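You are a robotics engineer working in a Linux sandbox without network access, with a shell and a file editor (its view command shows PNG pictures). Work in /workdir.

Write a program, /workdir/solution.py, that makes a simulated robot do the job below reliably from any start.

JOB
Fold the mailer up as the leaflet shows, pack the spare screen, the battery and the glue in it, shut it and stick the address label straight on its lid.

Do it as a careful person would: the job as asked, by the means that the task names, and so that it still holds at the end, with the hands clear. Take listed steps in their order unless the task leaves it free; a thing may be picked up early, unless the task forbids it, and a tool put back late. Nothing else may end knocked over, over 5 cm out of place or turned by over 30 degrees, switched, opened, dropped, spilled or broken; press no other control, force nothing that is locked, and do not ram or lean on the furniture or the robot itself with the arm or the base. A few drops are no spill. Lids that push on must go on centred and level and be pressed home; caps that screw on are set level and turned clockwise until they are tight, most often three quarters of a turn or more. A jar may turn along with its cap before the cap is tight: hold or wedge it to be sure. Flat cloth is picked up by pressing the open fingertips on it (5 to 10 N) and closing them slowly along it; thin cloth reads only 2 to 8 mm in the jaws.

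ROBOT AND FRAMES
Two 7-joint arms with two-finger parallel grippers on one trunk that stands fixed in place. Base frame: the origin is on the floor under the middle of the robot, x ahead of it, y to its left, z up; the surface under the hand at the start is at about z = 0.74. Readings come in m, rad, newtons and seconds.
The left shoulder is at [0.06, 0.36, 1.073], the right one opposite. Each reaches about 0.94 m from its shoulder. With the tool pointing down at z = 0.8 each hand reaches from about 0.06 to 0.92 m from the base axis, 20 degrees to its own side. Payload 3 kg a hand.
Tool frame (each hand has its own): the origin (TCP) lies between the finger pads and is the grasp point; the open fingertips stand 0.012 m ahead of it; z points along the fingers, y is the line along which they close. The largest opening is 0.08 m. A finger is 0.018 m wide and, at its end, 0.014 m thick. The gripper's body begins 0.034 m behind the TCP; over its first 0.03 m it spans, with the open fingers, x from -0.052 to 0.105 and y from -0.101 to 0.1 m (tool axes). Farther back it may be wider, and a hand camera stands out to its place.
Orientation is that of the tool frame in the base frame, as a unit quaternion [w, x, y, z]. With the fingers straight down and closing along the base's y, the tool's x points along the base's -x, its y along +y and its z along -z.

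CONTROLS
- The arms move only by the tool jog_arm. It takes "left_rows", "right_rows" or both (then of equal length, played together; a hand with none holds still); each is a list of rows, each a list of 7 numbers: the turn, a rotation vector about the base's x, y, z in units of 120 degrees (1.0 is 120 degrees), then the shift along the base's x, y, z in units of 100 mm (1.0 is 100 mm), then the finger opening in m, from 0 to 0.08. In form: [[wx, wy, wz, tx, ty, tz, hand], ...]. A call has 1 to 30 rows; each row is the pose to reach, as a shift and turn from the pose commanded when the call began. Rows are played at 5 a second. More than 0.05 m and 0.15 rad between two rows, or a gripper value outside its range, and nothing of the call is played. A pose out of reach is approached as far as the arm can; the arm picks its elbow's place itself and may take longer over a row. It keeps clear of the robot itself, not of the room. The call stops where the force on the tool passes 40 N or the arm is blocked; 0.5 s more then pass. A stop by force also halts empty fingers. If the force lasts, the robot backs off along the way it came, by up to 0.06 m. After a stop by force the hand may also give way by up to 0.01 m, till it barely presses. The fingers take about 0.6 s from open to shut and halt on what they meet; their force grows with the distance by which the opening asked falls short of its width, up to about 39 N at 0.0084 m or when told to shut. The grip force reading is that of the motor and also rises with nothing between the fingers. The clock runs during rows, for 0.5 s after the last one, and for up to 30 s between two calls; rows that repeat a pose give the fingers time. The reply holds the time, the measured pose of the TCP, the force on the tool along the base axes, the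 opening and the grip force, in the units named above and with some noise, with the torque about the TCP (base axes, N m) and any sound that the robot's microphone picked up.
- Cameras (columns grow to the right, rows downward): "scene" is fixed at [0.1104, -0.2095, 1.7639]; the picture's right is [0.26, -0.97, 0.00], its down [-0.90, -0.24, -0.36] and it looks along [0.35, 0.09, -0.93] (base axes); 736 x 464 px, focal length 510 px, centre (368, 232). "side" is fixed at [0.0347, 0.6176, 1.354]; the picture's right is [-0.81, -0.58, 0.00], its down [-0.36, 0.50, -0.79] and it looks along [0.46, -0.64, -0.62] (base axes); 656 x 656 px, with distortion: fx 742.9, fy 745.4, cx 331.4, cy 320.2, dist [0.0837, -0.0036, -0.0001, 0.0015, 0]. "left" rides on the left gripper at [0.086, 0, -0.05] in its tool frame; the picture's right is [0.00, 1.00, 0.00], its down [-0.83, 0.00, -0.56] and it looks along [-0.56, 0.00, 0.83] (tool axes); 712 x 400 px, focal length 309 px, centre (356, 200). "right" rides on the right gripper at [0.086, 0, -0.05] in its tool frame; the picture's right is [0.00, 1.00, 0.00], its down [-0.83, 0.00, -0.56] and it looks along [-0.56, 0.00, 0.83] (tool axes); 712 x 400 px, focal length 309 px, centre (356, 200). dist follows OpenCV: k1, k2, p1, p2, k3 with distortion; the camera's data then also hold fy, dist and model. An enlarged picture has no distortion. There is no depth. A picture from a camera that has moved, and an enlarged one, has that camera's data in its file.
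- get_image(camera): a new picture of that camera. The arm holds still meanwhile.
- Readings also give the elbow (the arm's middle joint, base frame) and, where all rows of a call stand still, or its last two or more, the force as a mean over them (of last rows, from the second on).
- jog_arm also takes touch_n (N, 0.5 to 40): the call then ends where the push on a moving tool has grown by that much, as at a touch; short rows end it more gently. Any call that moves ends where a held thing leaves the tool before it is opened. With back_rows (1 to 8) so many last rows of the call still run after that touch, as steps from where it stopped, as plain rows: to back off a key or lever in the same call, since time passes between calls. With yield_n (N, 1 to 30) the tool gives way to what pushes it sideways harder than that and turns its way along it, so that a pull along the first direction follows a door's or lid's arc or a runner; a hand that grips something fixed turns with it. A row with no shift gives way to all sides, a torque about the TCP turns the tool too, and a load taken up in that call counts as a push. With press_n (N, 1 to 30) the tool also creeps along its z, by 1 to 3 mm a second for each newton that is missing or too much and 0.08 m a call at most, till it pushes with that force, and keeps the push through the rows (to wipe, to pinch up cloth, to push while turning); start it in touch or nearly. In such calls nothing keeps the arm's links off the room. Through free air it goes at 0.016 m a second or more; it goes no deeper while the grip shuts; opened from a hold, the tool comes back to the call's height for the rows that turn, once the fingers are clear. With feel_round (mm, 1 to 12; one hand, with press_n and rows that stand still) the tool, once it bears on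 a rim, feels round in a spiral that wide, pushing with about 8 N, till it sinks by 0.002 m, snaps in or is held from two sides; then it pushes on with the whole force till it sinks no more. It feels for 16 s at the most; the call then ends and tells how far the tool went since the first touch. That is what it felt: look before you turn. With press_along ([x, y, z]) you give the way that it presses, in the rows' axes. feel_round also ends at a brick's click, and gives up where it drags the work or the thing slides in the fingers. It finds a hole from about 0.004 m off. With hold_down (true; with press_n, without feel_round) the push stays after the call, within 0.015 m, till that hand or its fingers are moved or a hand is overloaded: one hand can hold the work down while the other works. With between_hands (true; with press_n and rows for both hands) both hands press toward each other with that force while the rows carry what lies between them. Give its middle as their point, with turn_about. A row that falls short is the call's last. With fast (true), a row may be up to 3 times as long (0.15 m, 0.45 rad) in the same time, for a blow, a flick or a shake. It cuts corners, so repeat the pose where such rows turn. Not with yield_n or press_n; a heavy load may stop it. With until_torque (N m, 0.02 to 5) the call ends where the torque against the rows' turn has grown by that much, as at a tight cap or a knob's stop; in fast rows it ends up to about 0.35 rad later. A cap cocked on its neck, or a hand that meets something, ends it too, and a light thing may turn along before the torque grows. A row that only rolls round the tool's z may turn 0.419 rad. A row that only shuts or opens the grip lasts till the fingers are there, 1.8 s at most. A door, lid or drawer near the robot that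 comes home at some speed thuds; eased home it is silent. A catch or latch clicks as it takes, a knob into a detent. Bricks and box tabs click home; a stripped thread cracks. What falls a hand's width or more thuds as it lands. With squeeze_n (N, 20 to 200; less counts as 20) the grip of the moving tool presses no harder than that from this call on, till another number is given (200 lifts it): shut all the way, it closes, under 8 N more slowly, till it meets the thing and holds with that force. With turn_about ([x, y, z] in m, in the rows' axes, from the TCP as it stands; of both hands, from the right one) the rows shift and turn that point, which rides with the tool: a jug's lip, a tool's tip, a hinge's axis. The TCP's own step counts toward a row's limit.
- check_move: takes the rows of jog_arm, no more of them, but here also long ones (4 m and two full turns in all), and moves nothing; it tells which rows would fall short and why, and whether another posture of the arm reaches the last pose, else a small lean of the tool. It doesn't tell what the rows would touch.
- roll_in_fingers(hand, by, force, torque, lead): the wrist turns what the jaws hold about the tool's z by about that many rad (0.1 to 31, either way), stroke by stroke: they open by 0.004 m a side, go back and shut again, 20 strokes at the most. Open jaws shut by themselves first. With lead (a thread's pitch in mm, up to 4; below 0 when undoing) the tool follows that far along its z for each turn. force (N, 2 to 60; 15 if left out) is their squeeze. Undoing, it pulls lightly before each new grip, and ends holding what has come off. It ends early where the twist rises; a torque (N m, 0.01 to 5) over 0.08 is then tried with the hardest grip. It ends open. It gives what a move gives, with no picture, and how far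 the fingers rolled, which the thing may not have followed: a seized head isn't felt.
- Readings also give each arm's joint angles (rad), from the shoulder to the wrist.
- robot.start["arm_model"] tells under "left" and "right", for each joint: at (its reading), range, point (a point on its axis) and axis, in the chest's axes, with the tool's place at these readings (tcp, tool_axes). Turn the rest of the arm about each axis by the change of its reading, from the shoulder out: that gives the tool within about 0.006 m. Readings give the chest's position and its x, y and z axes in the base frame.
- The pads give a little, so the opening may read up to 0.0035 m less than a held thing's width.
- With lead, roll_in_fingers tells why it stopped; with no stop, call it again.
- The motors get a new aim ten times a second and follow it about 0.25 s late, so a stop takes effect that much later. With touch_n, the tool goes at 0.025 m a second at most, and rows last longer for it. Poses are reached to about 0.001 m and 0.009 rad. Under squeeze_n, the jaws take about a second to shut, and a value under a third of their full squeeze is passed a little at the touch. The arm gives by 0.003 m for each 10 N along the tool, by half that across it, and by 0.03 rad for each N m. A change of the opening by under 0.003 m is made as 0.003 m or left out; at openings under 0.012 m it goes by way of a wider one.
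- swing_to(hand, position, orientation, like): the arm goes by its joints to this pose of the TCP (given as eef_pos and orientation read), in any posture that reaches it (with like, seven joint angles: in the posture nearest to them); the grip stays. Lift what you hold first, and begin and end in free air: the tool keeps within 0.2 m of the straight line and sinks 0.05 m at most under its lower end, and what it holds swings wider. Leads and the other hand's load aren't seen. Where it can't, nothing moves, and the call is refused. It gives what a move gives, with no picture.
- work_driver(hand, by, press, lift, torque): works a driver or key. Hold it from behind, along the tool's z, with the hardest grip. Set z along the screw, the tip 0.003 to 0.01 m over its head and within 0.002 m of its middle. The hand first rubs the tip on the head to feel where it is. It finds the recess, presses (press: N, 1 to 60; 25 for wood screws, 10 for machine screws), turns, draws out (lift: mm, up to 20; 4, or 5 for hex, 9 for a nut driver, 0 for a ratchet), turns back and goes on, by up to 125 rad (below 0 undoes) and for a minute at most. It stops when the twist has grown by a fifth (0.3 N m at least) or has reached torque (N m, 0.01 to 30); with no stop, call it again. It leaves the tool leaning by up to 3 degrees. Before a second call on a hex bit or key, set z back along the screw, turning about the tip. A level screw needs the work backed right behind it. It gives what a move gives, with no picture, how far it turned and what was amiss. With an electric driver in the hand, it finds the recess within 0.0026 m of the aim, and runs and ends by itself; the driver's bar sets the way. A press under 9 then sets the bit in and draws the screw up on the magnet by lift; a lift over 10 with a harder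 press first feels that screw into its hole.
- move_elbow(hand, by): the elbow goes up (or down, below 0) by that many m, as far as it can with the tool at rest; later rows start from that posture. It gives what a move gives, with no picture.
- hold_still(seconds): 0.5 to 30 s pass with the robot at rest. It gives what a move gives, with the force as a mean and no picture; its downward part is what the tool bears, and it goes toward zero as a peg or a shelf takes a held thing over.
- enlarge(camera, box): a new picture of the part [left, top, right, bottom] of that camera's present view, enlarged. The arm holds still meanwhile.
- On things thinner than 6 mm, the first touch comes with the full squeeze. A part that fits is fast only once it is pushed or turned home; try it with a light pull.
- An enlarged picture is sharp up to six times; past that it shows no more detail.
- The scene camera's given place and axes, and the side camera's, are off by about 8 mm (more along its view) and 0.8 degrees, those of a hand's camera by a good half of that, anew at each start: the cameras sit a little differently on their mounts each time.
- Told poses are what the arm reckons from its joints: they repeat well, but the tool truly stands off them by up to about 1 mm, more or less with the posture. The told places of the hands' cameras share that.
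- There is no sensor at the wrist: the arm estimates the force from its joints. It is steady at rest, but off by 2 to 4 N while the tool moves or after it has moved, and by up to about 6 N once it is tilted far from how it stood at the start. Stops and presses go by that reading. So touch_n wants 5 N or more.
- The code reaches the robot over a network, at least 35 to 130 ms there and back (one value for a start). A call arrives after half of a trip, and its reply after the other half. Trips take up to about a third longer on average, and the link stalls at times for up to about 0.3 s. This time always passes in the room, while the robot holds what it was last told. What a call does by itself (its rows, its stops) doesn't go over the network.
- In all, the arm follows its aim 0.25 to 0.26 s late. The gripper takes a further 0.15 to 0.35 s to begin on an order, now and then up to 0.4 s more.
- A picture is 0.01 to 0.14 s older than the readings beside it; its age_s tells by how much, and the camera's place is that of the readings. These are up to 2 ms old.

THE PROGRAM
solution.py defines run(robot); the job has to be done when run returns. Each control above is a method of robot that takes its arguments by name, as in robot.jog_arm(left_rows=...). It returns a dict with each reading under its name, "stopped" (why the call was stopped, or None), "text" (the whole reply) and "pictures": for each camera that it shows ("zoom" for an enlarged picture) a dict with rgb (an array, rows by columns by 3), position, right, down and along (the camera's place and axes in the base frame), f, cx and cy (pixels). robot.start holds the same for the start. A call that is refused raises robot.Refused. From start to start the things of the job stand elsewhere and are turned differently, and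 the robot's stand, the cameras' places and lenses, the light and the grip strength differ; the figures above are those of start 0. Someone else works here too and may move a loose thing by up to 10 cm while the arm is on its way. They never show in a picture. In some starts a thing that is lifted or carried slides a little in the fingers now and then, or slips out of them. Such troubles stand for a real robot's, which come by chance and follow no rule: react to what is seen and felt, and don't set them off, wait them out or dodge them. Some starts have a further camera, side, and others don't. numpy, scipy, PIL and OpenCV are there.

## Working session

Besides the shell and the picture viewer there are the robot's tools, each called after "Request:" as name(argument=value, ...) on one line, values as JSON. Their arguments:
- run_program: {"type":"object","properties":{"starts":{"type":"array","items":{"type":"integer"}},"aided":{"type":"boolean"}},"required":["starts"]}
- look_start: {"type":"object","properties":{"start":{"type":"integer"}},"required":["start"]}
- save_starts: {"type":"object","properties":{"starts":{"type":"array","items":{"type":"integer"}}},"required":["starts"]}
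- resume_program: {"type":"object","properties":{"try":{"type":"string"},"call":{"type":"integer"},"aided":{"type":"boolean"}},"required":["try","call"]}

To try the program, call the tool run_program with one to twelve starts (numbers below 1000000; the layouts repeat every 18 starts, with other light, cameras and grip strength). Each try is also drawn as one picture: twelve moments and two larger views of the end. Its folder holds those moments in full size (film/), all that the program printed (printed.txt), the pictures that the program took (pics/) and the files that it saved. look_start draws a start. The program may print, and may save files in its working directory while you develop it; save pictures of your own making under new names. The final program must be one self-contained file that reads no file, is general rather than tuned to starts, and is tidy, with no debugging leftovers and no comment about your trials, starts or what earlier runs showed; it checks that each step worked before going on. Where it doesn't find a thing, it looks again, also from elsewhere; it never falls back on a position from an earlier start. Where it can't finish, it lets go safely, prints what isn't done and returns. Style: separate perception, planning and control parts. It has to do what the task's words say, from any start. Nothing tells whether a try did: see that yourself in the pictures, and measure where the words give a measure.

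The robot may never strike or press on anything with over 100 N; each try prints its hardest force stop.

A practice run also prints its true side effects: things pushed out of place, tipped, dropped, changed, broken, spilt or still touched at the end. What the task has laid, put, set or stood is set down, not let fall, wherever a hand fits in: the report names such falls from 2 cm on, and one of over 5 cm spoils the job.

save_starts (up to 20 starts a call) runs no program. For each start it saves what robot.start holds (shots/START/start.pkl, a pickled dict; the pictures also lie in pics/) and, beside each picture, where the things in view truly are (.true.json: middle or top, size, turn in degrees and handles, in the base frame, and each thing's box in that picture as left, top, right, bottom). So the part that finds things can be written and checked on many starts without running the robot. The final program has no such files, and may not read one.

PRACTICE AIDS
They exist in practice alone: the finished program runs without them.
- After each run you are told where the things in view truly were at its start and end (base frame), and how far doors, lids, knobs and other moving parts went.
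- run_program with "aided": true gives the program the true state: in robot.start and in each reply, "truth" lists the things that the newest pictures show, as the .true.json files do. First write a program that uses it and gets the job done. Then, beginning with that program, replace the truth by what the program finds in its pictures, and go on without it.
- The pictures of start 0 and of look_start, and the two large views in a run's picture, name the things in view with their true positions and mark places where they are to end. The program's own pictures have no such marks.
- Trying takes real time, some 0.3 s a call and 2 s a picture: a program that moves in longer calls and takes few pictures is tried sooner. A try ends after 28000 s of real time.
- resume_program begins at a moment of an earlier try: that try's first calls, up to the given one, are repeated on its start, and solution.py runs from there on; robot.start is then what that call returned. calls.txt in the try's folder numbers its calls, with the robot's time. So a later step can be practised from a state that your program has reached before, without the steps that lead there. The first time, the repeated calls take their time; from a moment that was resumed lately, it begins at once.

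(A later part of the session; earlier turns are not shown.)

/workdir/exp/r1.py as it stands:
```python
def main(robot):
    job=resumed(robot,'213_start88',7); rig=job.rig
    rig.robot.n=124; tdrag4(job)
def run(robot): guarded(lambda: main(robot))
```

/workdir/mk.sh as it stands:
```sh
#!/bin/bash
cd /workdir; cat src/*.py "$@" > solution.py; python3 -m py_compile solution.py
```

```bash
cd /workdir && cat src/f_job.py | sed -n 450,730p
```

```text
    def locked(self, hand):
        return min(self.mailer[f'{hand} {panel}'] for panel in ('wall', 'rim', 'lining')) > 78

    def lock_sides(self):
        """One hand after the other rolls its lining down, while the other hand backs the mailer up."""
        rig = self.rig
        plans = {hand: Side(self.mailer, hand) for hand in HANDS}
        loose = [hand for hand in ('right', 'left') if not self.locked(hand)]
        for hand in set(HANDS) - set(loose):
            rig.go(hand, *[plans[hand].claw(*at) for at in (*Side.BACKING_OFF[::-1], Side.BACKING)])
        self.raise_sides(loose)
        self.expect('front', 90, 75, 90)
        self.expect_back_wall()
        try:
            for hand in loose:
                rig.go(OTHER[hand], plans[OTHER[hand]].claw(*Side.BACKING), step=12)
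                self.press_lining_home(hand)
        finally:
            self.both(lambda plan: [plan.claw(*at) for at in (plan.BACKING, *plan.BACKING_OFF)], step=16)

    # ---- Lid

    def hold_wall(self, hand):
        """Straddles a side wall and rests the palm on its rim."""
        plan = Side(self.mailer, hand)
        self.rig.go(hand, plan.shift(plan.pinch(200, 24), 60, -20, 0), plan.pinch(110, 24), plan.pinch(30, 24))
        self.rig.go(hand, plan.pinch(16.5, 18), plan.pinch(16.5, 9), step=4)

    def release_wall(self, hand):
        plan = Side(self.mailer, hand)
        self.rig.go(hand, plan.pinch(16.5, 24), plan.pinch(30, 24), plan.pinch(120, 24))

    def fold_tuck(self):
        """Bends the lid back out of the way, and the tuck flap forward against it."""
        rig, plan = self.rig, Side(self.mailer, 'left')
        lid, tuck = self.mailer['lid'], self.mailer['tuck']

        def grip(angle, opening, lift=0):
            return plan.tuck_grip(opening, lift, 38, back=90, lid=angle, tuck=max(tuck, -angle))

        self.hold_wall('right')
        rig.go('left', grip(lid, 60, 70), grip(lid, 60))
        rig.go('left', grip(lid, 0), squeeze_n=200)
        self.expect_one_of([{'lid': -angle, 'tuck': max(angle - 3, tuck)} for angle in (64, *range(0, 81, 5))])
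        rig.go('left', *[grip(angle, 0) for angle in np.linspace(lid, -105, 25)])
        rig.wait(CREASE_TIME)
        rig.go('left', *[grip(angle, 0) for angle in range(-100, -64, 5)])
        rig.go('left', grip(-65, 60))
        rig.go('left', grip(-65, 60, 70))
        self.release_wall('right')

    def fold_wing(self, hand):
        rig, plan = self.rig, Side(self.mailer, hand)
        self.hold_wall(OTHER[hand])
        under = plan.wing_push(-15)
        rig.go(hand, plan.shift(under, 50, -10, 100), plan.shift(under, 40, 0, 0), under)
        self.expect(hand + ' wing', 90, 0, 110)
        self.expect('lid', self.mailer['lid'], -70, 0)
        rig.go(hand, *map(plan.wing_push, np.linspace(0, 150, 20)))
        rig.wait(CREASE_TIME)
        rig.go(hand, *map(plan.wing_push, range(140, 59, -10)), plan.shift(plan.wing_push(60), 60, 0, 60))
        self.release_wall(OTHER[hand])

    def swing_lid_over(self, start, tuck):
        """Keeps the tuck flap turned in on the way, till it is down behind the front wall."""
        rig, frame = self.rig, self.mailer.frame
        behind = lid_swing(frame, start, tuck, 20)
        rig.go('left', frame.shift(behind, -150, 0, 80), frame.shift(behind, 0, 0, 50), behind)
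        lids, tucks = (-63, -45, -20, 0, 25, 45, 53, 60), (61, 80, 90, 95, 105, 115, 118, 115)
        rig.go('left', *[lid_swing(frame, lid, np.interp(lid, lids, tucks)) for lid in np.linspace(start, 60, 36)[1:]], step=12)
        rig.go('left', *[over_box(frame, -5, y, z, 50) for y, z in ((-15, 85), (-18, 76), (-20, 70), (-20, 67))], step=6)
        rig.wait(CREASE_TIME)
        rig.go('left', over_box(frame, -5, -22, 80, 50), over_box(frame, -5, -22, 125, 50), step=10)

    def shut_lid(self):
        rig, frame, right = self.rig, self.mailer.frame, Side(self.mailer, 'right')
        rig.go('right', right.rim_hold(-70), right.rim_hold(-10))
        rig.go('right', right.rim_hold(6), step=3)
        before = self.mailer
        self.expect_one_of([{'lid': lid, 'tuck': 178 - lid if lid > 62 else 70} for lid in (*range(90, 62, -4), *range(-60, 61, 10))])
        if before['lid'] < 62:
            self.swing_lid_over(min(before['lid'], 50), before['tuck'])
        rig.go('left', over_box(frame, -5, -26, 125, 0))
        rig.go('left', over_box(frame, -5, -26, 95, 0), over_box(frame, -5, -26, 70, 0), step=5)
        rig.go('left', over_box(frame, -5, -26, 62.5, 0), step=2)
        self.lid_home = rig.measured('left').tip[2] < LID_TOP + 3
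        rig.wait(CREASE_TIME)
        rig.move(left=[over_box(frame, -5, -26, 120, 0)], right=[right.rim_hold(-70)])

    # ---- Packing

    def pack(self, name):
        frame, offset = self.mailer.frame, STOWAGE[name].offset
        self.items = {other: item for other, item in self.items.items() if STOWAGE[other].floor >= STOWAGE[name].floor}
        self.find_items()
        with self.holding(name, [offset]):
            self.carry(name, over_box(frame, -260, 0, 50, 0), over_box(frame, -230, 0, 115, 0),
                       over_box(frame, -offset, 0, 115, 0), stow_pose(frame, name, 0, 45))
            if self.rig.feel('left', stow_pose(frame, name, 0), carrying=True) > 16:
                raise Trouble(f'the {name} does not go into the mailer')
            self.let_go(ITEM_SIZES[name][1] + 3)
        self.rig.go('left', over_box(frame, -offset, 0, 135, 80), over_box(frame, -220, 0, 135, 80))

    def packed(self, name):
        inside = Thing(block(*ITEM_SIZES[name]), dict(z=STOWAGE[name].floor)).at(self.mailer.frame)
        return filling(inside, self.views, ITEM_COLOURS[name]) > 0.3

    # ---- Label

    def locate_label(self):
        for shift in (0, 80, -60):
            views = self.look_from({hand: survey_pose(hand, shift) for hand in HANDS})
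            label = find_label(views)
            if label is not None:
                over = WORLD.pose(label.frame.origin + 90 * OUTWARD['right'] + 230 * EZ, EZ, OUTWARD['right'], 80)
                self.label = find_label(views + self.look_from({'right': over})) or label
                return
        raise Trouble('the label is not to be seen on its feeder')

    def lean_over(self, pose):
        """Swings the right hand by way of its home to high over a pose in which it points away from the robot."""
        above = kept_from_shoulder('right', pose.moved((240 - pose.tip[2]) * EZ), 335)
        self.rig.swing('right', home_pose('right'), HOME_POSTURE)
        self.rig.swing('right', above, leaning_posture(pose))
        self.rig.go('right', above)

    def peel_label(self):
        """Bends the free end up, pinches it and peels the label off its feeder. Returns the hand's swivel."""
        self.locate_label()
        self.go_home(*HANDS)
        rig, feeder = self.rig, self.label.frame
        swivel = plan_swivel(feeder, self.mailer.frame)
        pinch, peel = ([label_grip(feeder, swivel, *at) for at in way] for way in (LABEL_PINCH, LABEL_PEEL))
        self.lean_over(pinch[0])
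        rig.go('right', pinch[0].moved(-35 * pinch[0].axes[:, 2]), pinch[0])
        for pose in pinch[1:]:
            rig.go('right', pose, pose, squeeze_n=200)
        rig.go('right', *peel, step=5)
        rig.push('right', kept_from_shoulder('right', peel[-1].moved(90 * EZ), 335))
        return swivel

    def watch_lid(self):
        """The label may drag the mailer along, so the left hand keeps an eye on both."""
        views = [self.view('left')]
        self.mailer = refine(self.mailer, views, dict(x=15, y=15, yaw=4), reaches=(14, 8, 4, 3))[0]
        return views

    def lay_label(self, swivel):
        """Lays the label's far end on the lid, and again if it lies askew. Returns the frame that was right for that."""
        rig, frame, landing = self.rig, self.mailer.frame, self.mailer.frame
        self.lean_over(label_grip(frame, swivel, *LABEL_LAYING[-1]))
        rig.go('left', Side(self.mailer, 'left').label_watch())
        for last in (False, False, False, True):
            self.watch_lid()
            frame = corrected(frame, self.mailer.frame, landing)
            way = [label_grip(frame, swivel, *at) for at in LABEL_LAYING]
            rig.push('right', kept_from_shoulder('right', way[0], 320))
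            rig.push('right', *way[1:], step=4)
            views = self.watch_lid()
            end = find_laid_label(LABEL_END, self.mailer.frame, LID_TOP + 1, views)
            if end is None:
                raise Trouble('the label is not in the hand')
            if last or offset_from(end, self.mailer) < 4:
                return frame
            rig.push('right', *way[-2:0:-1], step=6)
            landing = end.frame

    def stick_label(self):
        """The left hand presses the label's far end on while the right one lets go."""
        swivel = self.peel_label()
        frame = self.lay_label(swivel)
        rig, left = self.rig, Side(self.mailer, 'left')
        rig.go('left', left.shift(left.label_pin(130), 60, 50, 0), left.shift(left.label_pin(90), 0, 15, 0), left.label_pin(76))
        rig.push('left', left.label_pin(62), step=3)
        rig.go('right', *[label_grip(frame, swivel, -22.5, 93, 8)] * 3)
        rig.go('right', label_grip(frame, swivel, -50, 93, 8), step=3)
        rig.go('right', frame.shift(label_grip(frame, swivel, -50, 110, 8), 130, 0, 0))
        rig.go('left', left.label_pin(76), left.shift(left.label_pin(110), 0, 10, 0))

    def press_label(self):
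        rig, left = self.rig, Side(self.mailer, 'left')
        for y in (28, 0, -28):
            rig.go('left', left.label_press(0, y, 100))
            for x in (15, -15):
                rig.push('left', *[left.label_press(x, y, z) for z in (78, 68, 65, 62.5, 62.5, 62.5, 68, 78)])
        self.label_pressed = True

    def labelled(self):
        label = find_laid_label(LABEL, self.mailer.frame, LID_TOP, self.views)
        if label is not None and offset_from(label, self.mailer) > 12:
            raise Trouble('the label has stuck askew')
        return label is not None

    # ---- The whole

    def withdraw(self):
        """Lets go, and draws the hands back along their fingers and up."""
        for hand in HANDS:
            with contextlib.suppress(Trouble):
                here = self.rig.aim[hand]
                here = here.opened(min(80, here.opening + 16))
                back = here.moved(-45 * here.axes[:, 2])
                self.rig.go(hand, here, here, back, back.moved(max(0, 160 - back.tip[2]) * EZ), step=15)

    def attempt(self, action, *details):
        try:
            action(*details)
        except Trouble as trouble:
            print('Drawing back, as', trouble)
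            self.withdraw()

    def folded(self, least, *names):
        return lambda: all(self.mailer[name] > least for name in names)

    def steps(self):
        """The job, in the order of the leaflet."""
        crosswise, square = self.crosswise, self.square
        steps = [Step('crease the front wall', crosswise, self.folded(9, 'front'), self.crease_front),
                 Step('crease the tuck flap', crosswise, self.folded(9, 'tuck'), self.crease_tuck),
                 Step('stand the back wall up', crosswise, self.folded(75, 'back'), self.fold_back),
                 Step('stand the front wall up', crosswise, self.folded(75, 'front'), self.fold_front)]
        for hand, (wall, fold) in itertools.product(HANDS, (('back', self.fold_back_ear), ('front', self.fold_front_ear))):
            ear = f'{hand} {wall} ear'
            steps.append(Step(f'turn the {ear} in', square, self.folded(60, ear), partial(fold, hand)))
        readying = [Step('set the front wall upright', square, self.folded(86, 'front'), self.straighten_front),
                    Step('set the back wall upright', square, self.back_upright, self.straighten_back),
                    Step('crease the inner walls', square, self.linings_clear, self.crease_linings)]
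        tuck = Step('fold the tuck flap', square, lambda: self.mailer['tuck'] > 45 and self.mailer['lid'] < -52, self.fold_tuck)
        steps += [Step('lock the side walls', square, lambda: all(map(self.locked, HANDS)), self.lock_sides, readying), tuck]
        steps += [Step(f'fold the {hand} wing', square, self.folded(75, hand + ' wing'), partial(self.fold_wing, hand), [tuck])
                  for hand in HANDS]
        steps += [Step(f'pack the {name}', square, partial(self.packed, name), partial(self.pack, name), [tuck])
                  for name in STOWAGE]
        return steps + [Step('shut the lid', square, lambda: self.lid_home and self.mailer['lid'] > 82, self.shut_lid),
                        Step('put the label on the lid', None, self.labelled, self.stick_label),
                        Step('press the label on', None, lambda: self.label_pressed, self.press_label)]

    def achieve(self, step):
        """Repeats a step till a look shows that it has worked."""
        for _ in range(TRIES):
            if step.done():
                return
            for need in step.needs:
                self.achieve(need)
            if step.place is not None:
                self.bring_to(step.place)
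            self.attempt(step.action)
            self.look()
        if not step.done():
            raise Trouble(f'{TRIES} tries to {step.name} have failed')

    def run(self):
        """Returns the names of the steps that are not done."""
        pending = None
        try:
            self.survey()
            pending = self.steps()
            self.make_room()
            self.look()
            while pending:
                self.achieve(pending[0])
                pending.pop(0)
        except Trouble as trouble:
            print('Giving up, as', trouble)
            self.withdraw()
        return ['the whole job'] if pending is None else [step.name for step in pending]


def run(robot):
    undone = Job(robot).run()
    print('Not done: ' + ', '.join(undone) if undone else 'The mailer is folded, packed, shut and labelled.')
```

```bash
cd /workdir && cat src/d2_poses.py
```

```text
# ======================================================================================================
# Planning: the poses of the hands
# ======================================================================================================

FINGER = 13.3
HOME_POSTURE = (0.2, 0.0, 0.0, 2.3, 0.0, 0.9, -1.4)


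def home_pose(hand):
    return WORLD.pose(vec(450, 0, 330) + 270 * OUTWARD[hand], EZ, OUTWARD[hand], 80)


def survey_pose(hand, shift=0.0):
    return WORLD.pose(vec(380 + shift, 0, 450) + (300 + shift) * OUTWARD[hand], lean(EX, 10), -EX, 80)


def look_pose(hand, mailer, ahead=0):
    """High beside the mailer, with the camera looking in at it."""
    low, high = (-80, 350) if hand == 'left' else (-250, 170)
    middle = np.clip(mailer.frame.point((0, 25, 0)), (400, low, 0), (600, high, 0))
    return WORLD.pose(middle + 175 * OUTWARD[hand] + vec(ahead, 0, 300), EZ, OUTWARD[hand], 80)


def jaw(frame, point, tilt, opening, out=EX, camera=-EY, inner=False, forward=0):
    """Jaws that close along `out` and lean that way. The point is the tip of the outer finger's pad, or with
    `inner` that of the inner finger's back."""
    nod = turn(EX, forward)
    across = nod @ (out * cos(tilt) - EZ * sin(tilt))
    distance = -opening / 2 - FINGER if inner else opening / 2
    return frame.pose(vec(*point) - across * distance, nod @ lean(out, tilt), nod @ camera, opening)


def nose(frame, point, out, tilt=0):
    """Both fingertips side by side, with their inner edges at the point."""
    across = out * cos(tilt) - EZ * sin(tilt)
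    return frame.pose(vec(*point) + 8.5 * across, lean(out, tilt), across, 60)


def fingertip(frame, point, up, camera, opening, along, ahead):
    """A hand with a given spot of its tips at the point: `ahead` toward the camera and `along` the jaws.
    It is raised as far as the tips need to clear flat card."""
    up = unit(up)
    camera = unit(camera - up * (up @ camera))
    pose = frame.pose(vec(*point) - camera * ahead - np.cross(up, camera) * along, up, camera, opening)
    lowest = pose.tip[2] - abs(pose.axes[2, :2]) @ (9, opening / 2 + FINGER)
    return pose.moved(max(0, CARD + 1.5 - lowest) * EZ)


class EndWalls:
    """The front wall is worked by the right hand; the tuck flap, and the back wall by way of it, by the left."""

    def __init__(self, mailer):
        self.mailer, self.frame = mailer, mailer.frame.side('left')

    def front(self, y, z, tilt=2.5):
        return jaw(self.frame, (22, y, z), tilt, 80, -EY, EX)

    def back(self, y, z, tilt=2.5):
        return jaw(self.frame, (0, y, z), tilt, 80, EY, -EX)

    def front_stop(self, y, z):
        return nose(self.frame, (0, y, z), -EY)

    def back_stop(self, y, z):
        return nose(self.frame, (0, y, z), EY)

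    def hold(self, z):
        return Side(self.mailer, 'left').hold_flat(z)

    @staticmethod
    def level(z):
        """The lean that keeps the idle finger just over the card while the working one is at height z."""
        return max(-10, np.degrees(np.arcsin((3.5 - z) / (80 if z < 3.5 else 93))))

    def front_lift(self, angle, squeeze):
        z = 0.5 + (64 - squeeze) * sin(angle)
        return self.front(-46 - (67 - squeeze) * cos(angle), z - 1, self.level(z))

    def tuck_lift(self, angle, squeeze):
        z = 0.5 + (59 - squeeze) * sin(angle)
        return self.back(205.5 + (62 - squeeze) * cos(angle), z - 2.5, self.level(z))

    def front_fold(self, angle):
        """Nearly upright while the wall is low, so as not to lift the mailer by it."""
        tilt = np.interp(angle, (70, 115), (8, 28))
        edge, slope = BLANK.but({'front': angle}).spot('front', 0, -113, 0), max(angle, 90 - tilt)
        return nose(self.frame, (0, edge[1] + 10 * cos(slope), max(5, edge[2] - 10 * sin(slope))), -EY, tilt)

    def back_fold(self, angle):
        give = np.clip(0.8 * angle, 0, 8)
        angles = {'back': angle, 'lid': give, 'tuck': self.mailer['tuck'] + 0.35 * give}
        edge, slope = BLANK.but(angles).spot('tuck', 0, 267.5, 0), max(sum(angles.values()), 68)
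        return nose(self.frame, (0, edge[1] - 12 * cos(slope), max(8, edge[2] - 12 * sin(slope))), EY, 22)

    def back_press(self, angle, radius=55):
        """On the outer face of the back wall, or further out on the lid."""
        return nose(self.frame, BLANK.but({'back': angle}).spot('back', 0, 49 + radius, 0), EY, 22)


class Side:
    """The poses in which a hand works on its own side of the mailer. x leads outward on that side."""
    BACK_EAR_SWEEP = ((140, 45, 30), (125, 33, 30), (112, 22, 31), (100, 16, 33), (86, 14, 35), (73, 14, 37), (64, 19, 38), (54, 29, 38))
    # Ways of the fingers at a side wall, all at one y: x and z, the lean, the opening and the lean toward the robot.
    AHEAD_OF_WING = -16
    SCOOP_FROM_TABLE = ((228, 12, 8, 0), (215, 19, 15, 0), (205, 34, 26, 0), (193, 50, 38, 0))
    SCOOP_OVER = ((178, 64, 45, 0), (157, 76, 45, 25), (132, 86, 45, 50))
    WALL_UP = ((148, 43, 45, 50), (122, 44, 45, 50), (105, 46, 45, 50), (91, 48, 45, 48))
    LINING_DOWN = ((91, 47, 30, 43, 3), (90.5, 48, 15, 39, 6), (90.3, 50, 3, 36, 8))
    BACKING = (91, 50, 55, 50)
    BACKING_OFF = ((100, 45, 50, 80), (190, 35, 45, 80), (230, 120, 20, 80))
    # The wing's angle, and the place of the fingertips along the lid's x and z. It allows for the lid giving way.
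    WING_STROKE = np.array([(-15, 117, -31.4), (0, 117, -19.4), (10, 119.3, -2), (20, 119, 16), (30, 116.9, 31),
                            (50, 110.1, 46), (70, 97.2, 51), (90, 82.7, 48), (110, 65.8, 42), (130, 53.8, 34.2),
                            (150, 45.5, 26.9)])

    def __init__(self, mailer, hand):
        self.mailer, self.frame = mailer, mailer.frame.side(hand)

    def shift(self, pose, *by):
        return self.frame.shift(pose, *by)

    def hold_flat(self, z):
        """Over the lining of a side wall that still lies flat."""
        return nose(self.frame, (178, 0, z + 17 * sin(15)), EX, 15)

    def on_ear(self, wall, angle, radius, height):
        """A point on the outer face of an ear."""
        shape = BLANK.but({wall: min(self.mailer[wall], 88), f'right {wall} ear': angle})
        return shape.spot(f'right {wall} ear', 85 + radius, (49 + height) * (1 if wall == 'back' else -1), 0)

    def front_ear(self, angle):
        radius, height, forward, ahead = (np.interp(angle, (15, 60, 80, 105, 150), values) for values in (
            (36, 36, 34, 31, 34), (19, 22, 26, 32, 32), (0.33, 0.33, 0.3, 0.15, 0), (-8.5, -8.5, -8.5, 8.5, 8.5)))
        return fingertip(self.frame, self.on_ear('front', angle, radius, height), vec(0.42, -forward, 1), -EY, 0, -FINGER, ahead)

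    def back_ear(self, angle):
        """Between the open jaws, for the hand's body to stay in front of the wing."""
        return fingertip(self.frame, self.on_ear('back', angle, 37, 22), vec(0.58, -0.1, 1), EX, 80, 40, -8.5)

    def back_ear_sweep(self, *point):
        return fingertip(self.frame, point, vec(0.4, -0.55, 1), -EY, 0, -FINGER, 0)

    def at_end(self, x, z, tilt=4, opening=54):
        """The outer finger's pad at the tab on the end of the lining."""
        return jaw(self.frame, (x, -3, z), tilt, opening)

    def lining_lift(self, angle, squeeze):
        return self.at_end(156.5 + (69 - squeeze) * cos(angle), (69 - squeeze) * sin(angle))

    def scoop(self, x, z, tilt, opening):
        return jaw(self.frame, (x, self.AHEAD_OF_WING, z), tilt, opening, inner=True)

    def claw(self, x, z, tilt, opening, forward=0):
        """The outer finger stands the wall up while the inner one turns the lining down."""
        return jaw(self.frame, (x, self.AHEAD_OF_WING, z), tilt, opening, forward=forward)

    def pinch(self, z, opening):
        return self.claw(85 + opening / 2, z, 0, opening, 8)

    def tuck_grip(self, opening, lift=0, slant=0, **angles):
        shape = BLANK.but({name: angles.get(name, self.mailer[name]) for name in ('back', 'lid', 'tuck')})
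        up = shape.placed()['tuck'][0] @ heading(90 - slant)
        return self.frame.pose(shape.spot('tuck', 65 * sin(slant), 243.5 + lift, CARD / 2), up, EX, opening)

    def wing_push(self, angle):
        shape = BLANK.but({'back': 90, 'lid': self.mailer['lid']})
        axes = shape.placed()['lid'][0]
        x, z = (np.interp(angle, self.WING_STROKE[:, 0], self.WING_STROKE[:, k]) for k in (1, 2))
        return self.frame.pose(shape.spot('lid', x, 171, z), axes @ lean(EX, 62), axes @ lean(-EX, 28), 0)

    def rim_hold(self, depth):
        return self.frame.pose(vec(90, 0, 68) - lean(EX, 42) * depth, lean(EX, 42), EX, 60)

    def label_pin(self, z):
        return fingertip(self.frame, (0, 30, z), vec(0.4, 0.85, 1), EY, 0, -FINGER, 8.5)

    def label_press(self, *point):
        return self.frame.pose(point, EZ, EX, 0)

    def label_watch(self):
        return self.frame.pose((135, 85, 160), EZ, EX, 80)


def over_box(frame, x, y, z, opening):
    return frame.pose((x, y, z), EZ, -EX, opening)


def lid_swing(frame, lid, tuck, back=0):
    """The front finger's back on the tuck flap: it swings the lid over and keeps the flap turned in."""
    point = BLANK.but({'back': 90, 'lid': lid, 'tuck': tuck}).spot('tuck', 0, 251.5 - FINGER * (lid + tuck >= 90), -back)
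    return over_box(frame, -5, point[1] + 25 + FINGER * (lid + tuck < 90), point[2], 50)


class Grasp(namedtuple('Grasp', 'way offset pitch')):
    """Across an item, 7 mm deep, with the camera toward one of its ends and the fingers `offset` that way."""

    def pose(self, item, lift, opening):
        height = item.get('z', 0) + item.parts['body'].height - 7 + lift
        return item.frame.pose((self.way * self.offset, 0, height), lean(EX * self.way, self.pitch), EX * self.way, opening)


ANY_OFFSET = (0, 15, -15, 28, -28)


def awkwardness(pose, table):
    """How far the left hand lacks reach, room or roll for a pose."""
    return (max(0, 10 - reach_margin('left', pose)) + max(0, 5 - hand_room(table, pose)) / 2
            + 100 * max(0, -pose.axes[:, 0] @ unit(vec(-0.3, 1, 0))))


def plan_grasp(item, offsets, others, table, pitches=(0, 15, -15, 28, -28)):
    """The best of the grasps whose fingers come down clear of the other items, or None."""
    def clear(grasp):
        ground = [(grasp.way * grasp.offset + x, side * (width + y), 0) for x in (-12, 12) for y in (8, 18, 28) for side in (1, -1)]
        return table.read(neighbours, item.frame.point(ground)) > 2

    def cost(grasp):
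        return awkwardness(grasp.pose(item, 0, 0), table) + abs(grasp.pitch) / 10 + abs(grasp.offset) / 4

    width, neighbours = item.parts['body'].corners[:, 1].max(), table.distance_from(others)
    return min(filter(clear, itertools.starmap(Grasp, itertools.product((1, -1), offsets, pitches))), key=cost, default=None)


def plan_drag(item, offset, others, mailer, table):
    """A pose with the fingertips on an item's top, and a short free way to where a hand has room to take the item."""
    neighbours, crowd = table.distance_from(others), table.distance_from([*others, mailer])

    def cost(shift):
        swept = np.vstack([footprint(item) + shift * part for part in (0.4, 0.7, 1)])
        grasp = min((Grasp(way, offset, 0).pose(item.moved(shift), 0, 0) for way in (1, -1)), key=partial(awkwardness, table=table))
        margins = (3 * table.read(crowd, swept) - 15, 3 * table.room(swept), 3 * table.support(swept), hand_room(table, grasp) - 20,
                   table.read(neighbours, footprint(item.moved(shift), True)) - 10)
        return norm(shift) - 10 * np.minimum(margins, 0).sum()

    presses = [item.frame.pose((0, 0, item.parts['body'].height - 2.2), EZ, heading(angle), 0) for angle in range(0, 360, 15)]
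    return (min(presses, key=lambda pose: awkwardness(pose, table) - min(hand_room(table, pose), 50) / 10),
            min((heading(angle) * length for angle in range(0, 360, 15) for length in range(20, 121, 20)), key=cost))


# The items are stacked in this order. They are held near one end and tilted, for the hand to stay clear of the walls.
Stowage = namedtuple('Stowage', 'floor roll pitch offset')
STOWAGE = {'spare screen': Stowage(3, 0, 22, 54), 'battery': Stowage(19, 3, 12, 30), 'glue': Stowage(35, 5, 0, 0)}


def stow_pose(frame, name, opening, lift=0):
    floor, roll, pitch, offset = STOWAGE[name]
    axes, half = turn(EX, roll) @ turn(EY, pitch), vec(*ITEM_SIZES[name]) / 2
    middle = vec(0, 0, floor + 0.5 + lift + abs(axes[2]) @ half)
    return frame.pose(middle + axes @ vec(-offset, 0, half[2] - 7), axes[:, 2], -axes[:, 0], opening)


# The places of the fingertips along the label and over the table, and their opening. In the pinch, the lower pad
# follows the arc on which the label's free end bends up, so that it does not shove the label back.
LABEL_PINCH = ((-24, 71, 40), (-22.7, 79.2, 34), (-24.2, 84, 27), (-24.2, 88.1, 19), (-23.3, 90.2, 12), (-26.3, 87, 0))
LABEL_PEEL = ((-20, 100, 0), (-5, 120, 0), (10, 140, 0), (15, 150, 0))
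LABEL_LAYING = ((-12, 145, 0), (-10, 124, 0), (-15, 108, 0), (-22.5, 93, 0))
LID_TOP = 67.5


def label_grip(frame, swivel, y, z, opening):
    """The jaws hold the label's free end at a slope. The hand is swivelled outward in the plane of its pads."""
    axes = turn(EX, -45) @ turn(EZ, swivel)
    return frame.pose((0, y, z), axes @ -EY, axes @ -EX, opening)


def off_plane(pose):
    """The angle by which the right hand points to the left of its arm's plane."""
    x, y, _ = wrist('right', pose)
    return np.degrees(np.arcsin(unit((-y, x, 0)) @ pose.axes[:, 2])) - 5


def leaning_posture(pose):
    """For the right hand to point away from the robot, its forearm has to be rolled one way or the other."""
    return (0.0, 0.2, -0.1, 2.4, 2.0, 0.7, -0.7) if off_plane(pose) > 0 else (0.0, 0.4, 0.7, 2.4, -2.0, 0.7, -2.2)


def plan_swivel(feeder, mailer):
    """A swivel that keeps the wrist away from the shoulder, and the forearm's roll away from its ends."""
    def strain(frame, swivel, way):
        poses = [label_grip(frame, swivel, *at) for at in way]
        return max(max(0, 10 - reach_margin('right', pose)) + max(0, 22 - abs(off_plane(pose))) for pose in poses)

    return min(range(-15, 56, 5), key=lambda swivel: (
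        strain(feeder, swivel, LABEL_PINCH) + strain(mailer, swivel, LABEL_LAYING) + abs(swivel - 10) / 6))


def corrected(used, wanted, seen):
    """Working in the frame `used` has put a thing where it is `seen`. In this frame it will come where it is wanted."""
    return Frame(*wanted.point(seen.local(used.origin))[:2], used.yaw + wrap(wanted.yaw - seen.yaw))
```

```bash
cd /workdir && cat src/e_rig.py; cat exp/dbg.py; cat res.sh
```

```text
# ======================================================================================================
# Control: the arms
# ======================================================================================================

class Rig:
    """Moves the hands through poses and takes pictures."""
    TIP_AHEAD = 12.0
    MAX_ROWS = 30
    GIVE = vec(0.15, 0.15, 0.3)     # mm for each newton, along the tool's axes

    def __init__(self, robot):
        self.robot = robot
        self.reply = robot.hold_still(seconds=0.5)
        self.aim = {hand: self.measured(hand) for hand in HANDS}
        self.clicks = 0

    def measured(self, hand):
        w, x, y, z = self.reply[hand + '_orientation']
        axes = Rotation.from_quat([x, y, z, w]).as_matrix()
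        tcp = (np.array(self.reply[hand + '_eef_pos']) - TABLE_TOP) * 1000
        return Pose(tcp + self.TIP_AHEAD * axes[:, 2], axes, np.clip(self.reply[hand + '_opening'] * 1000, 0, 80))

    def force(self, hand):
        return np.array(self.reply[hand + '_contact_force'])

    def tcp(self, pose):
        return pose.tip - self.TIP_AHEAD * pose.axes[:, 2]

    def rows(self, hand, path):
        start = self.aim[hand]
        return [[*map(float, turn_between(start.axes, pose.axes) / 120),
                 *map(float, (self.tcp(pose) - self.tcp(start)) / 100), float(pose.opening) / 1000] for pose in path]

    def sampled(self, hand, poses, step):
        """The way through the poses, cut into pieces that are short enough for one row each."""
        path, last = [], self.aim[hand]
        for pose in poses:
            spin = turn_between(last.axes, pose.axes)
            count = max(1, int(np.ceil(max(norm(pose.tip - last.tip) / step, norm(spin) / 7) - 1e-9)))
            span = min(335, norm(wrist(hand, last)), norm(wrist(hand, pose)))
            path += [kept_from_shoulder(hand, Pose(last.tip + (pose.tip - last.tip) * part, turn(spin, part) @ last.axes, pose.opening), span)
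                     for part in np.linspace(0, 1, count + 1)[1:]]
            last = pose
        return path

    def move(self, step=32, carrying=False, **named):
        """Takes a list of poses for either hand or both, and options of jog_arm."""
        paths = {hand: self.sampled(hand, named.pop(hand), step) for hand in HANDS if hand in named}
        count = max(map(len, paths.values()))
        paths = {hand: path + path[-1:] * (count - len(path)) for hand, path in paths.items()}
        interruptions = 0
        while any(paths.values()):
            rows = {hand + '_rows': self.rows(hand, path[:self.MAX_ROWS]) for hand, path in paths.items()}
            self.jog(**rows, **named)
            self.clicks += 'click' in self.reply['text']
            short = max(norm(self.measured(hand).tip - path[:self.MAX_ROWS][-1].tip) for hand, path in paths.items())
            stopped = self.reply['stopped'] or ('out of reach' in self.reply['text'] and short > 8 and 'out of reach')
            if stopped:
                paths = self.after_stop(paths)
                interruptions += 1
                jolted = [hand for hand in HANDS if hand not in paths and f'({hand} hand)' in stopped]
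                if interruptions > 4 or not (jolted or ('left the tool' in stopped and not carrying)):
                    raise Trouble('a move was cut short: ' + re.split('[;]| [(]the ', stopped)[0])
                for hand in jolted:
                    self.press_again(hand)
                continue
            for hand, path in paths.items():
                self.aim[hand] = path[:self.MAX_ROWS][-1]
                paths[hand] = path[self.MAX_ROWS:]

    def jog(self, **arguments):
        try:
            self.reply = self.robot.jog_arm(**arguments)
        except self.robot.Refused as refusal:
            raise Trouble(f'a move was refused: {refusal}') from refusal

    def after_stop(self, paths):
        """Reckons the aims from where the hands stand and how they are loaded. Returns what is left of the paths."""
        for hand in paths:
            here = self.measured(hand)
            self.aim[hand] = here.moved(-here.axes @ (self.GIVE * (self.force(hand) @ here.axes)))
        done = min(range(min(self.MAX_ROWS, *map(len, paths.values()))),
                   key=lambda i: sum(norm(path[i].tip - self.aim[hand].tip) for hand, path in paths.items()))
        return {hand: path[done:] for hand, path in paths.items()}

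    def press_again(self, hand):
        """A hand that holds the work down gives way at a jolt. This brings it back."""
        aim = self.aim[hand]
        self.after_stop({hand: [aim]})
        self.go(hand, aim, step=1.5)

    def go(self, hand, *poses, **options):
        return self.move(**{hand: list(poses)}, **options)

    def push(self, hand, *poses, **options):
        """Moves as far as the hand gets. Returns how far short of the last pose it has stopped."""
        with contextlib.suppress(Trouble):
            self.go(hand, *poses, **options)
        return norm(self.aim[hand].tip - poses[-1].tip)

    def feel(self, hand, *poses, **options):
        """Moves gently, till the hand touches something."""
        return self.push(hand, *poses, touch_n=8, step=5, **options)

    def swing(self, hand, pose, like):
        """Goes to a pose by the joints, in the posture nearest to `like`. Returns whether it has got there."""
        x, y, z, w = map(float, Rotation.from_matrix(pose.axes).as_quat())
        try:
            self.reply = self.robot.swing_to(hand=hand, position=list(map(float, self.tcp(pose) / 1000 + TABLE_TOP)),
                                             orientation=[w, x, y, z], like=list(like))
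        except self.robot.Refused:
            return False
        self.aim[hand] = self.measured(hand) if self.reply['stopped'] else pose.opened(self.aim[hand].opening)
        return not self.reply['stopped']

    def set_jaws(self, hand, opening, **options):
        self.go(hand, self.aim[hand].opened(opening), **options)

    def wait(self, seconds):
        self.reply = self.robot.hold_still(seconds=seconds)

    def picture(self, camera):
        return self.robot.get_image(camera=camera)['pictures'][camera]


# ---------------- development only
import builtins, pickle, time, sys
np.set_printoptions(precision=0, suppress=True, linewidth=200)
_log=open('log.txt','w',buffering=1)
def log(*a): builtins.print(*a,file=_log)
_NAMES={'front wall':'front','back wall':'back','lid':'lid','tuck flap':'tuck'}
for _s in HANDS:
    for _a,_b in (('front ear','front ear'),('back ear','back ear'),('outer wall','wall'),('wall top','rim'),('inner wall','lining'),('lid wing','wing')): _NAMES[f'{_s} {_a}']=f'{_s} {_b}'
def short(n): return {'front':'F','back':'B','lid':'LID','tuck':'T'}.get(n) or n[0].upper()+{'front ear':'fe','back ear':'be','wall':'ow','rim':'top','lining':'iw','wing':'wing'}[n.split(' ',1)[1]]
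def arm_balls(model,q,side):
    R=np.eye(3); t=np.zeros(3); P=[]; Ax=[]
    for p,a,d in zip(np.array(model['point']),np.array(model['axis']),np.array(q)-model['at']):
        P.append(R@p+t); Ax.append(R@a); Rj=turn(a,np.degrees(d)); t=t+R@(p-Rj@p); R=R@Rj
    tcp=R@np.array(model['tcp'])+t; up=unit(P[6]-tcp); w=P[5]; f=Ax[4]*np.sign(Ax[4]@(P[3]-w)); s=-Ax[5]*side
    caps={'elbow':(P[3]-Ax[3]*0.06,P[3]+Ax[3]*0.06,0.06),'fore':(w+f*0.36,w+f*0.2,0.06),'blade':(w+f*0.2+s*0.06,w+s*0.085,0.042),'l6':(w+s*0.05,w-s*0.0,0.055),'l7':(tcp+up*0.11,tcp+up*0.25,0.047)}
    out={k:(np.linspace(a,b,9),r) for k,(a,b,r) in caps.items()}
    y=R@np.array(model['tool_axes'])[1]; out['hand']=(np.linspace(tcp+up*0.07-y*0.075,tcp+up*0.07+y*0.075,9),0.03)
    return out
class Spy:
    """counts calls, keeps the newest truth, notes forces, joint limits and the gap between the arms"""
    def __init__(s,robot,n=0):
        s.robot=robot; s.start=robot.start; s.Refused=robot.Refused; s.n=n; s.T={}; s.fresh={}; s.fmax=0; s.gap=(999,''); s.lim=(9,''); s.last=robot.start
        s.arms=robot.start.get('arm_model') or pickle.load(open('/workdir/shots/0/start.pkl','rb'))['arm_model']
    def __getattr__(s,name):
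        def call(**k):
            r=getattr(s.robot,name)(**k); s.n+=1
            for t in r.get('truth',[]): s.T[t['name']]=t; s.fresh[t['name']]=s.n
            if r.get('stopped'): log(f'  #{s.n} STOP',r['stopped'][:130])
            if name!='check_move' and 'out of reach' in r['text']: log(f'  #{s.n}',[l[:200] for l in r['text'].split('\n') if 'reach' in l])
            for l in r['text'].split('\n'):
                if 'heard' in l: log(f'  #{s.n}',l[:80])
            if 'left_eef_pos' in r:
                s.last=r; s.fmax=max(s.fmax,*[norm(r[h+'_contact_force']) for h in HANDS])
                a,b=(arm_balls(s.arms[h],r[h+'_joint angles'],g) for h,g in (('left',1),('right',-1)))
                s.gap=min(s.gap,*[(round(1000*(np.linalg.norm(A[:,None]-B,axis=2).min()-ra-rb)),f'{i}/{j}#{s.n}') for i,(A,ra) in a.items() for j,(B,rb) in b.items()])
                for h in HANDS:
                    q=np.array(r[h+'_joint angles']); lo,hi=np.array(s.arms[h]['range']).T; m=np.minimum(q-lo,hi-q); s.lim=min(s.lim,(round(float(m.min()),2),f'{h[0]}q{m.argmin()+1}#{s.n}'))
            if TRACE and name in('jog_arm','hold_still'): log(f'    #{s.n}',*[f'{h[0]}F{np.array(r[h+"_contact_force"])}o{r[h+"_opening"]*1000:.0f}' for h in HANDS],s.angles(s.n))
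            return r
        return call
    def true(s,since): return {_NAMES[n[7:]]:t['now'] for n,t in s.T.items() if 'now' in t and s.fresh[n]>=since}
    def angles(s,since): return ' '.join(f'{short(k)}={v:.0f}' for k,v in s.true(since).items() if abs(v)>1.5)
TRACE=False
Rig.joints=lambda s,h: list(s.reply[h+'_joint angles'])
_look=Job.look; _track=track; _shares=[]
def track(*a,**k):
    r=_track(*a,**k); _shares.append(0 if r is None else filling(r,a[1],'card')); return r
def look(self,*a,**k):
    choices=list(self.unsure); unsure={n for o in choices for d in o for n in d}; before=self.mailer; _look(self,*a,**k); spy=self.rig.robot; m=self.mailer; T=spy.true(spy.n-8); t=spy.T.get('mailer')
    s=f"#{spy.n} look {m['x']:.0f},{m['y']:.0f},{wrap(m['yaw']):.0f} s{_shares[-1]:.2f}"
    if t and spy.fresh['mailer']>=spy.n-8: s+=f" err {m['x']-t['centre'][0]*1000:.0f},{m['y']-t['centre'][1]*1000:.0f},{wrap(m['yaw']-t['yaw']):.0f}"+(f" tilt{t['tilt']}" if t['tilt'] else '')
    s+=' '+' '.join(f'{short(k)}={m[k]:.0f}'+(f'({T[k]:.0f})' if k in T else '') for k in PANELS if k in m and (k in unsure or (k in T and abs(T[k]-m[k])>5)))
    s+=f' |F{spy.fmax:.0f}'+(f' gap{spy.gap}' if spy.gap[0]<30 else '')+(f' lim{spy.lim}' if spy.lim[0]<0.15 else ''); spy.fmax=0; spy.gap=(999,''); spy.lim=(9,'')
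    if m['tuck']>45 and m['lid']<0 and m['left wing']>60: s+=' in '+','.join('%.2f'%filling(Thing(block(*ITEM_SIZES[n]),dict(z=STOWAGE[n].floor)).at(m.frame),self.views,ITEM_COLOURS[n]) for n in STOWAGE)
    log(s); self.saved[spy.n]=pickle.dumps({k:v for k,v in self.__dict__.items() if k in('mailer','label','crosswise','square','items','cameras','busy','lid_home')})
    open(f'state{spy.n}.pkl','wb').write(self.saved[spy.n]); pickle.dump((before,choices,T,t),open(f'truth{spy.n}.pkl','wb'))
Job.look=look; Job.saved={}
def _announce(name):
    f=getattr(Job,name)
    def g(self,*a,**k):
        log(f'#{self.rig.robot.n} {name}',*[x for x in a if isinstance(x,(str,int))]); return f(self,*a,**k)
    setattr(Job,name,g)
for _n in list(Job.__dict__):
    if _n.split('_')[0] in('crease','straighten','raise','carry','fold','lock','set','bend','pack','shut','stick','press','peel','withdraw','drag') and _n not in('carry','press_rim'): _announce(_n)
_survey=Job.survey
def survey(self):
    _survey(self); T=self.rig.robot.T
    e=lambda b,n,p: vec(b['x']-T[n]['centre'][0]*1000,b['y']-T[n]['centre'][1]*1000,wrap(b['yaw']-T[n]['yaw'],p)) if n in T else ''
    log('survey',e(self.mailer,'mailer',360),*[e(i,n,180) for n,i in self.items.items()],e(self.label,'address label',360),'places',*[(p['x'],p['y'],round(self.table.room(p.outline()))) for p in (self.crosswise,self.square)])
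    pickle.dump({k:v for k,v in self.__dict__.items() if k in('mailer','label','crosswise','square','items','cameras')},open(f'state{self.rig.robot.n}.pkl','wb'))
    t=self.table; np.savez_compressed('table.npz',free=t.free.astype('f2'),inward=t.inward.astype('f2'))
Job.survey=survey
_update=Job.update
def update(self,name,seen):
    d=_update(self,name,seen); spy=self.rig.robot; t=spy.T.get(name); i=self.items[name]
    e=vec(i['x']-t['centre'][0]*1000,i['y']-t['centre'][1]*1000,wrap(i['yaw']-t['yaw'],180)) if t else vec(0,0,0)
    if d>15 or abs(e).max()>7: log(f'located #{spy.n} {name} moved {d:.0f} err',e)
    return d
Job.update=update
import types
_m=sys.modules.setdefault('jobmod',types.ModuleType('jobmod'))
for _c in (Thing,Part,Camera): _c.__module__='jobmod'; setattr(_m,_c.__name__,_c)
_run=run
def run(robot): guarded(lambda: _run(Spy(robot)))
RESUME=None
def resumed(robot,folder,n):
    import glob
    folder=glob.glob(f'/workdir/runs/{folder}')[0]
    job=Job(Spy(robot,n)); job.__dict__.update(pickle.load(open(f'{folder}/state{n}.pkl','rb')))
    t=job.table=Table.__new__(Table); t.top=TopView([]); d=np.load(f'{folder}/table.npz'); t.free,t.inward=d['free'].astype(float),d['inward'].astype(float)
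    np.savez_compressed('table.npz',**d)
    return job
def tell(job,tag=''):
    rig=job.rig; spy=rig.robot; f=job.mailer.frame; t=spy.T['mailer']
    log(f'#{spy.n}',tag,*[f'{h[0]}e{f.local(rig.measured(h).tip)-f.local(rig.aim[h].tip)}F{f.axes.T@rig.force(h)}o{rig.measured(h).opening:.1f}g{rig.reply[h+"_gripper_force"]:.0f}' for h in HANDS if norm(rig.force(h))>5.5],
        f"box{f.local(np.array(t['centre'])*1000-(0,0,740))}y{wrap(t['yaw']-f.yaw):.0f}t{t['tilt']}",spy.angles(spy.n),f'gap{spy.gap}' if spy.gap[0]<40 else ''); spy.gap=(999,'')
def go_on(job,first):
    S=job.steps(); job.look()
    for s in S[[i for i,s in enumerate(S) if first in s.name][0]:]: job.achieve(s)
    log('ALL DONE')
_fl=find_laid_label
def find_laid_label(parts,frame,*a):
    r=_fl(parts,frame,*a)
    if r: log('laid',np.round(frame.local(r.frame.origin)[:2]),round(r['yaw']-frame.yaw,1))
    return r
def guarded(f):
    try: f()
    except Trouble as e: log('TROUBLE',e)
def traced(job):
    move=job.rig.move
    def m(*a,**k):
        try: return move(*a,**k)
        finally: tell(job,' '.join(f'{h[0]}{job.mailer.frame.side(h).local(k[h][-1].tip)}' for h in HANDS if h in k))
    job.rig.move=m
def q(rig,tag=''): log(tag,*[f"{h[0]}{np.round(np.array(rig.joints(h))*100)}" for h in HANDS])
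def probe(job,hand='left'):
    rig=job.rig; f=job.mailer.frame.side(hand); p=rig.aim[hand]
    Rig.move(rig,**{hand:[p.moved(EZ*max(0,120-p.tip[2])),f.pose((30,-90,110),vec(0.2,-0.3,1),-EY,30)]}); tell(job,'probe')
def qtraced(job,*hands):
    move=job.rig.move
    def m(*a,**k):
        try: return move(*a,**k)
        finally: log(f'#{job.rig.robot.n}',*[f"{h[0]}{job.mailer.frame.side(h).local(k[h][-1].tip)}q{np.round(np.array(job.rig.joints(h))*100)}".replace('.','') for h in hands if h in k])
    job.rig.move=m
_plh=Job.press_lining_home
def plh(self,hand):
    _plh(self,hand); T=self.rig.robot.true(self.rig.robot.n); log('rim %s/%s'%tuple(round(T.get(f'{hand} {p}',-1)) for p in('rim','lining')))
Job.press_lining_home=plh
def ears(job):
    """F and B from the ears' true middles"""
    spy=job.rig.robot; t=spy.T['mailer']; f=Frame(t['centre'][0]*1000,t['centre'][1]*1000,t['yaw']); out=''
    for w,s in (('front',-1),('back',1)):
        P=[f.local(np.array(spy.T[n]['centre'])*1000-(0,0,740)) for h in HANDS if spy.fresh.get(n:=f'mailer {h} {w} ear',0)>=spy.n]
        if P: p=np.mean(P,axis=0); out+=f' {w[0].upper()}~{np.degrees(np.arctan2(p[2]-1.5,s*p[1]-49))-35.4:.0f}'
    return out
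def stepwise(job,**k):
    """every pose of a move in a call of its own"""
    move=job.rig.move
    def m(**k):
        P={h:k.pop(h) for h in HANDS if h in k}
        for i in range(max(map(len,P.values()))):
            try: move(**{h:[p[min(i,len(p)-1)]] for h,p in P.items()},**k)
            finally: tell(job,' '.join(f'{h[0]}{job.mailer.frame.side(h).local(p[min(i,len(p)-1)].tip)}' for h,p in P.items())+ears(job))
    job.rig.move=m
def label_traced(job):
    move=job.rig.move
    def m(*a,**k):
        try: return move(*a,**k)
        finally:
            rig=job.rig; spy=rig.robot; t=spy.T.get('address label'); f=job.label.frame if rig.aim['right'].tip[1]<-200 else job.mailer.frame
            log(f'#{spy.n}',*[f"{h[0]}{f.local(rig.measured(h).tip)}o{rig.measured(h).opening:.1f}F{f.axes.T@rig.force(h)}" for h in HANDS if h in k],
                t and spy.fresh['address label']==spy.n and f"label {np.round(f.local(np.array(t['centre'])*1000-(0,0,740)),1).tolist()} y{wrap(t['yaw']-f.yaw):.0f} t{t['tilt']}",f'gap{spy.gap}' if spy.gap[0]<40 else ''); spy.gap=(999,'')
    job.rig.move=m
#!/bin/bash
# res.sh folder n 'python statements'
cd /workdir; cat > exp/r1.py <<EOT
def main(robot):
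    job=resumed(robot,'$1',$2); rig=job.rig
    ${3:-go_on(job,"crease the front")}
def run(robot): guarded(lambda: main(robot))
EOT
./mk.sh exp/dbg.py $4 exp/r1.py
```

```bash
cd /workdir && ls runs | tail -14; cut -c1-260 runs/223_start105/log.txt | head -80
```

```text
222_start96
222_start97
223_start100
223_start101
223_start102
223_start103
223_start104
223_start105
223_start106
223_start107
223_start108
223_start109
223_start98
223_start99
survey [ 2. -3. -1.] [ 1. -4. -0.] [ 2. -3.  0.] [ 2. -4. -1.] [-1. -4. -1.] places (630, 60, 11) (490, 60, 26)
#7 set_aside glue
#16 set_down glue
#27 set_aside battery
#36 set_down battery
#57 look 613,5,70 s0.96 err 2,-3,-1  |F4
#57 carry_by_corners
#75 look 604,26,62 s0.96 err 2,-3,-0  |F3
#75 carry_by_corners
#106 look 631,55,-1 s0.96 err 2,-4,-1  |F3
#106 crease_front
#122 look 629,49,-1 s0.96 err 1,-3,0 F=17(17) |F17
#122 crease_tuck
#138 look 629,46,-1 s0.96 err 1,-4,-0 F=17(17) T=17(16) |F20
#138 carry_by_corners
#155 look 631,54,-1 s0.96 err 1,-4,-1  |F4
#155 fold_back
#159 press_wall_down left back
#175 look 632,52,-2 s0.94 err 1,-3,-1 B=93(91) LID=0(2) Lbe=-24(-21) Rbe=-22(-21) |F21
#175 fold_front
#178 press_wall_down right front
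#194 look 633,54,-1 s0.91 err 2,-3,0 F=91(88) Lfe=-14(-11) Rfe=-19(-11) |F18
#194 carry_by_tuck
#210 look 508,59,-90 s0.94 err 2,-3,-0 F=92(87) Rfe=-16(-11) |F4
#210 carry_by_tuck
#226 look 489,60,-90 s0.95 err 2,-3,-0 F=92(87) |F4
#226 fold_back_ear left
#246 look 490,59,-91 s0.93 err 1,-3,-1 B=81 Lfe=-40(-70) Lbe=97(91) |F22
#246 fold_front_ear left
  #249 STOP stopped in row 17 (left hand): the force on the tool passed its limit at 50 N (the readings are from after the stop); the commande
#249 withdraw
#261 look 495,56,-91 s0.94 err 2,-3,-0 Lfe=-40(-70) Lbe=97(90) |F21 lim(0.07, 'lq4#252')
#261 fold_front_ear left
  #264 STOP stopped in row 17 (left hand): the force on the tool passed its limit at 42 N (the readings are from after the stop); the commande
#264 withdraw
#276 look 497,54,-91 s0.94 err 1,-4,-0 Lfe=-41(-72) Lbe=97(90) |F21 lim(0.07, 'lq4#267')
#276 fold_front_ear left
  #279 STOP stopped in row 17 (left hand): the force on the tool passed its limit at 40 N (the readings are from after the stop); the commande
#279 withdraw
#291 look 498,53,-91 s0.94 err 2,-4,-0 Lfe=-41(-70) Lbe=97(90) |F20 lim(0.09, 'lq4#282')
#291 fold_front_ear left
  #294 STOP stopped in row 17 (left hand): the force on the tool passed its limit at 40 N (the readings are from after the stop); the commande
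#294 withdraw
#306 look 499,53,-91 s0.94 err 1,-3,-0 Lfe=-41(-70) Lbe=97(90) |F20 lim(0.09, 'lq4#297')
#306 fold_front_ear left
  #309 STOP stopped in row 17 (left hand): the force on the tool passed its limit at 40 N (the readings are from after the stop); the commande
#309 withdraw
#321 look 500,50,-91 s0.94 err 1,-3,0 Lfe=-41(-70) Lbe=97(90) |F20 lim(0.09, 'lq4#312')
#321 fold_front_ear left
  #324 STOP stopped in row 17 (left hand): the force on the tool passed its limit at 46 N (the readings are from after the stop); the commande
#324 withdraw
#336 look 502,48,-91 s0.93 err 1,-3,0 Lfe=-41(-70) Lbe=97(90) |F21 lim(0.1, 'lq4#327')
#336 withdraw
```

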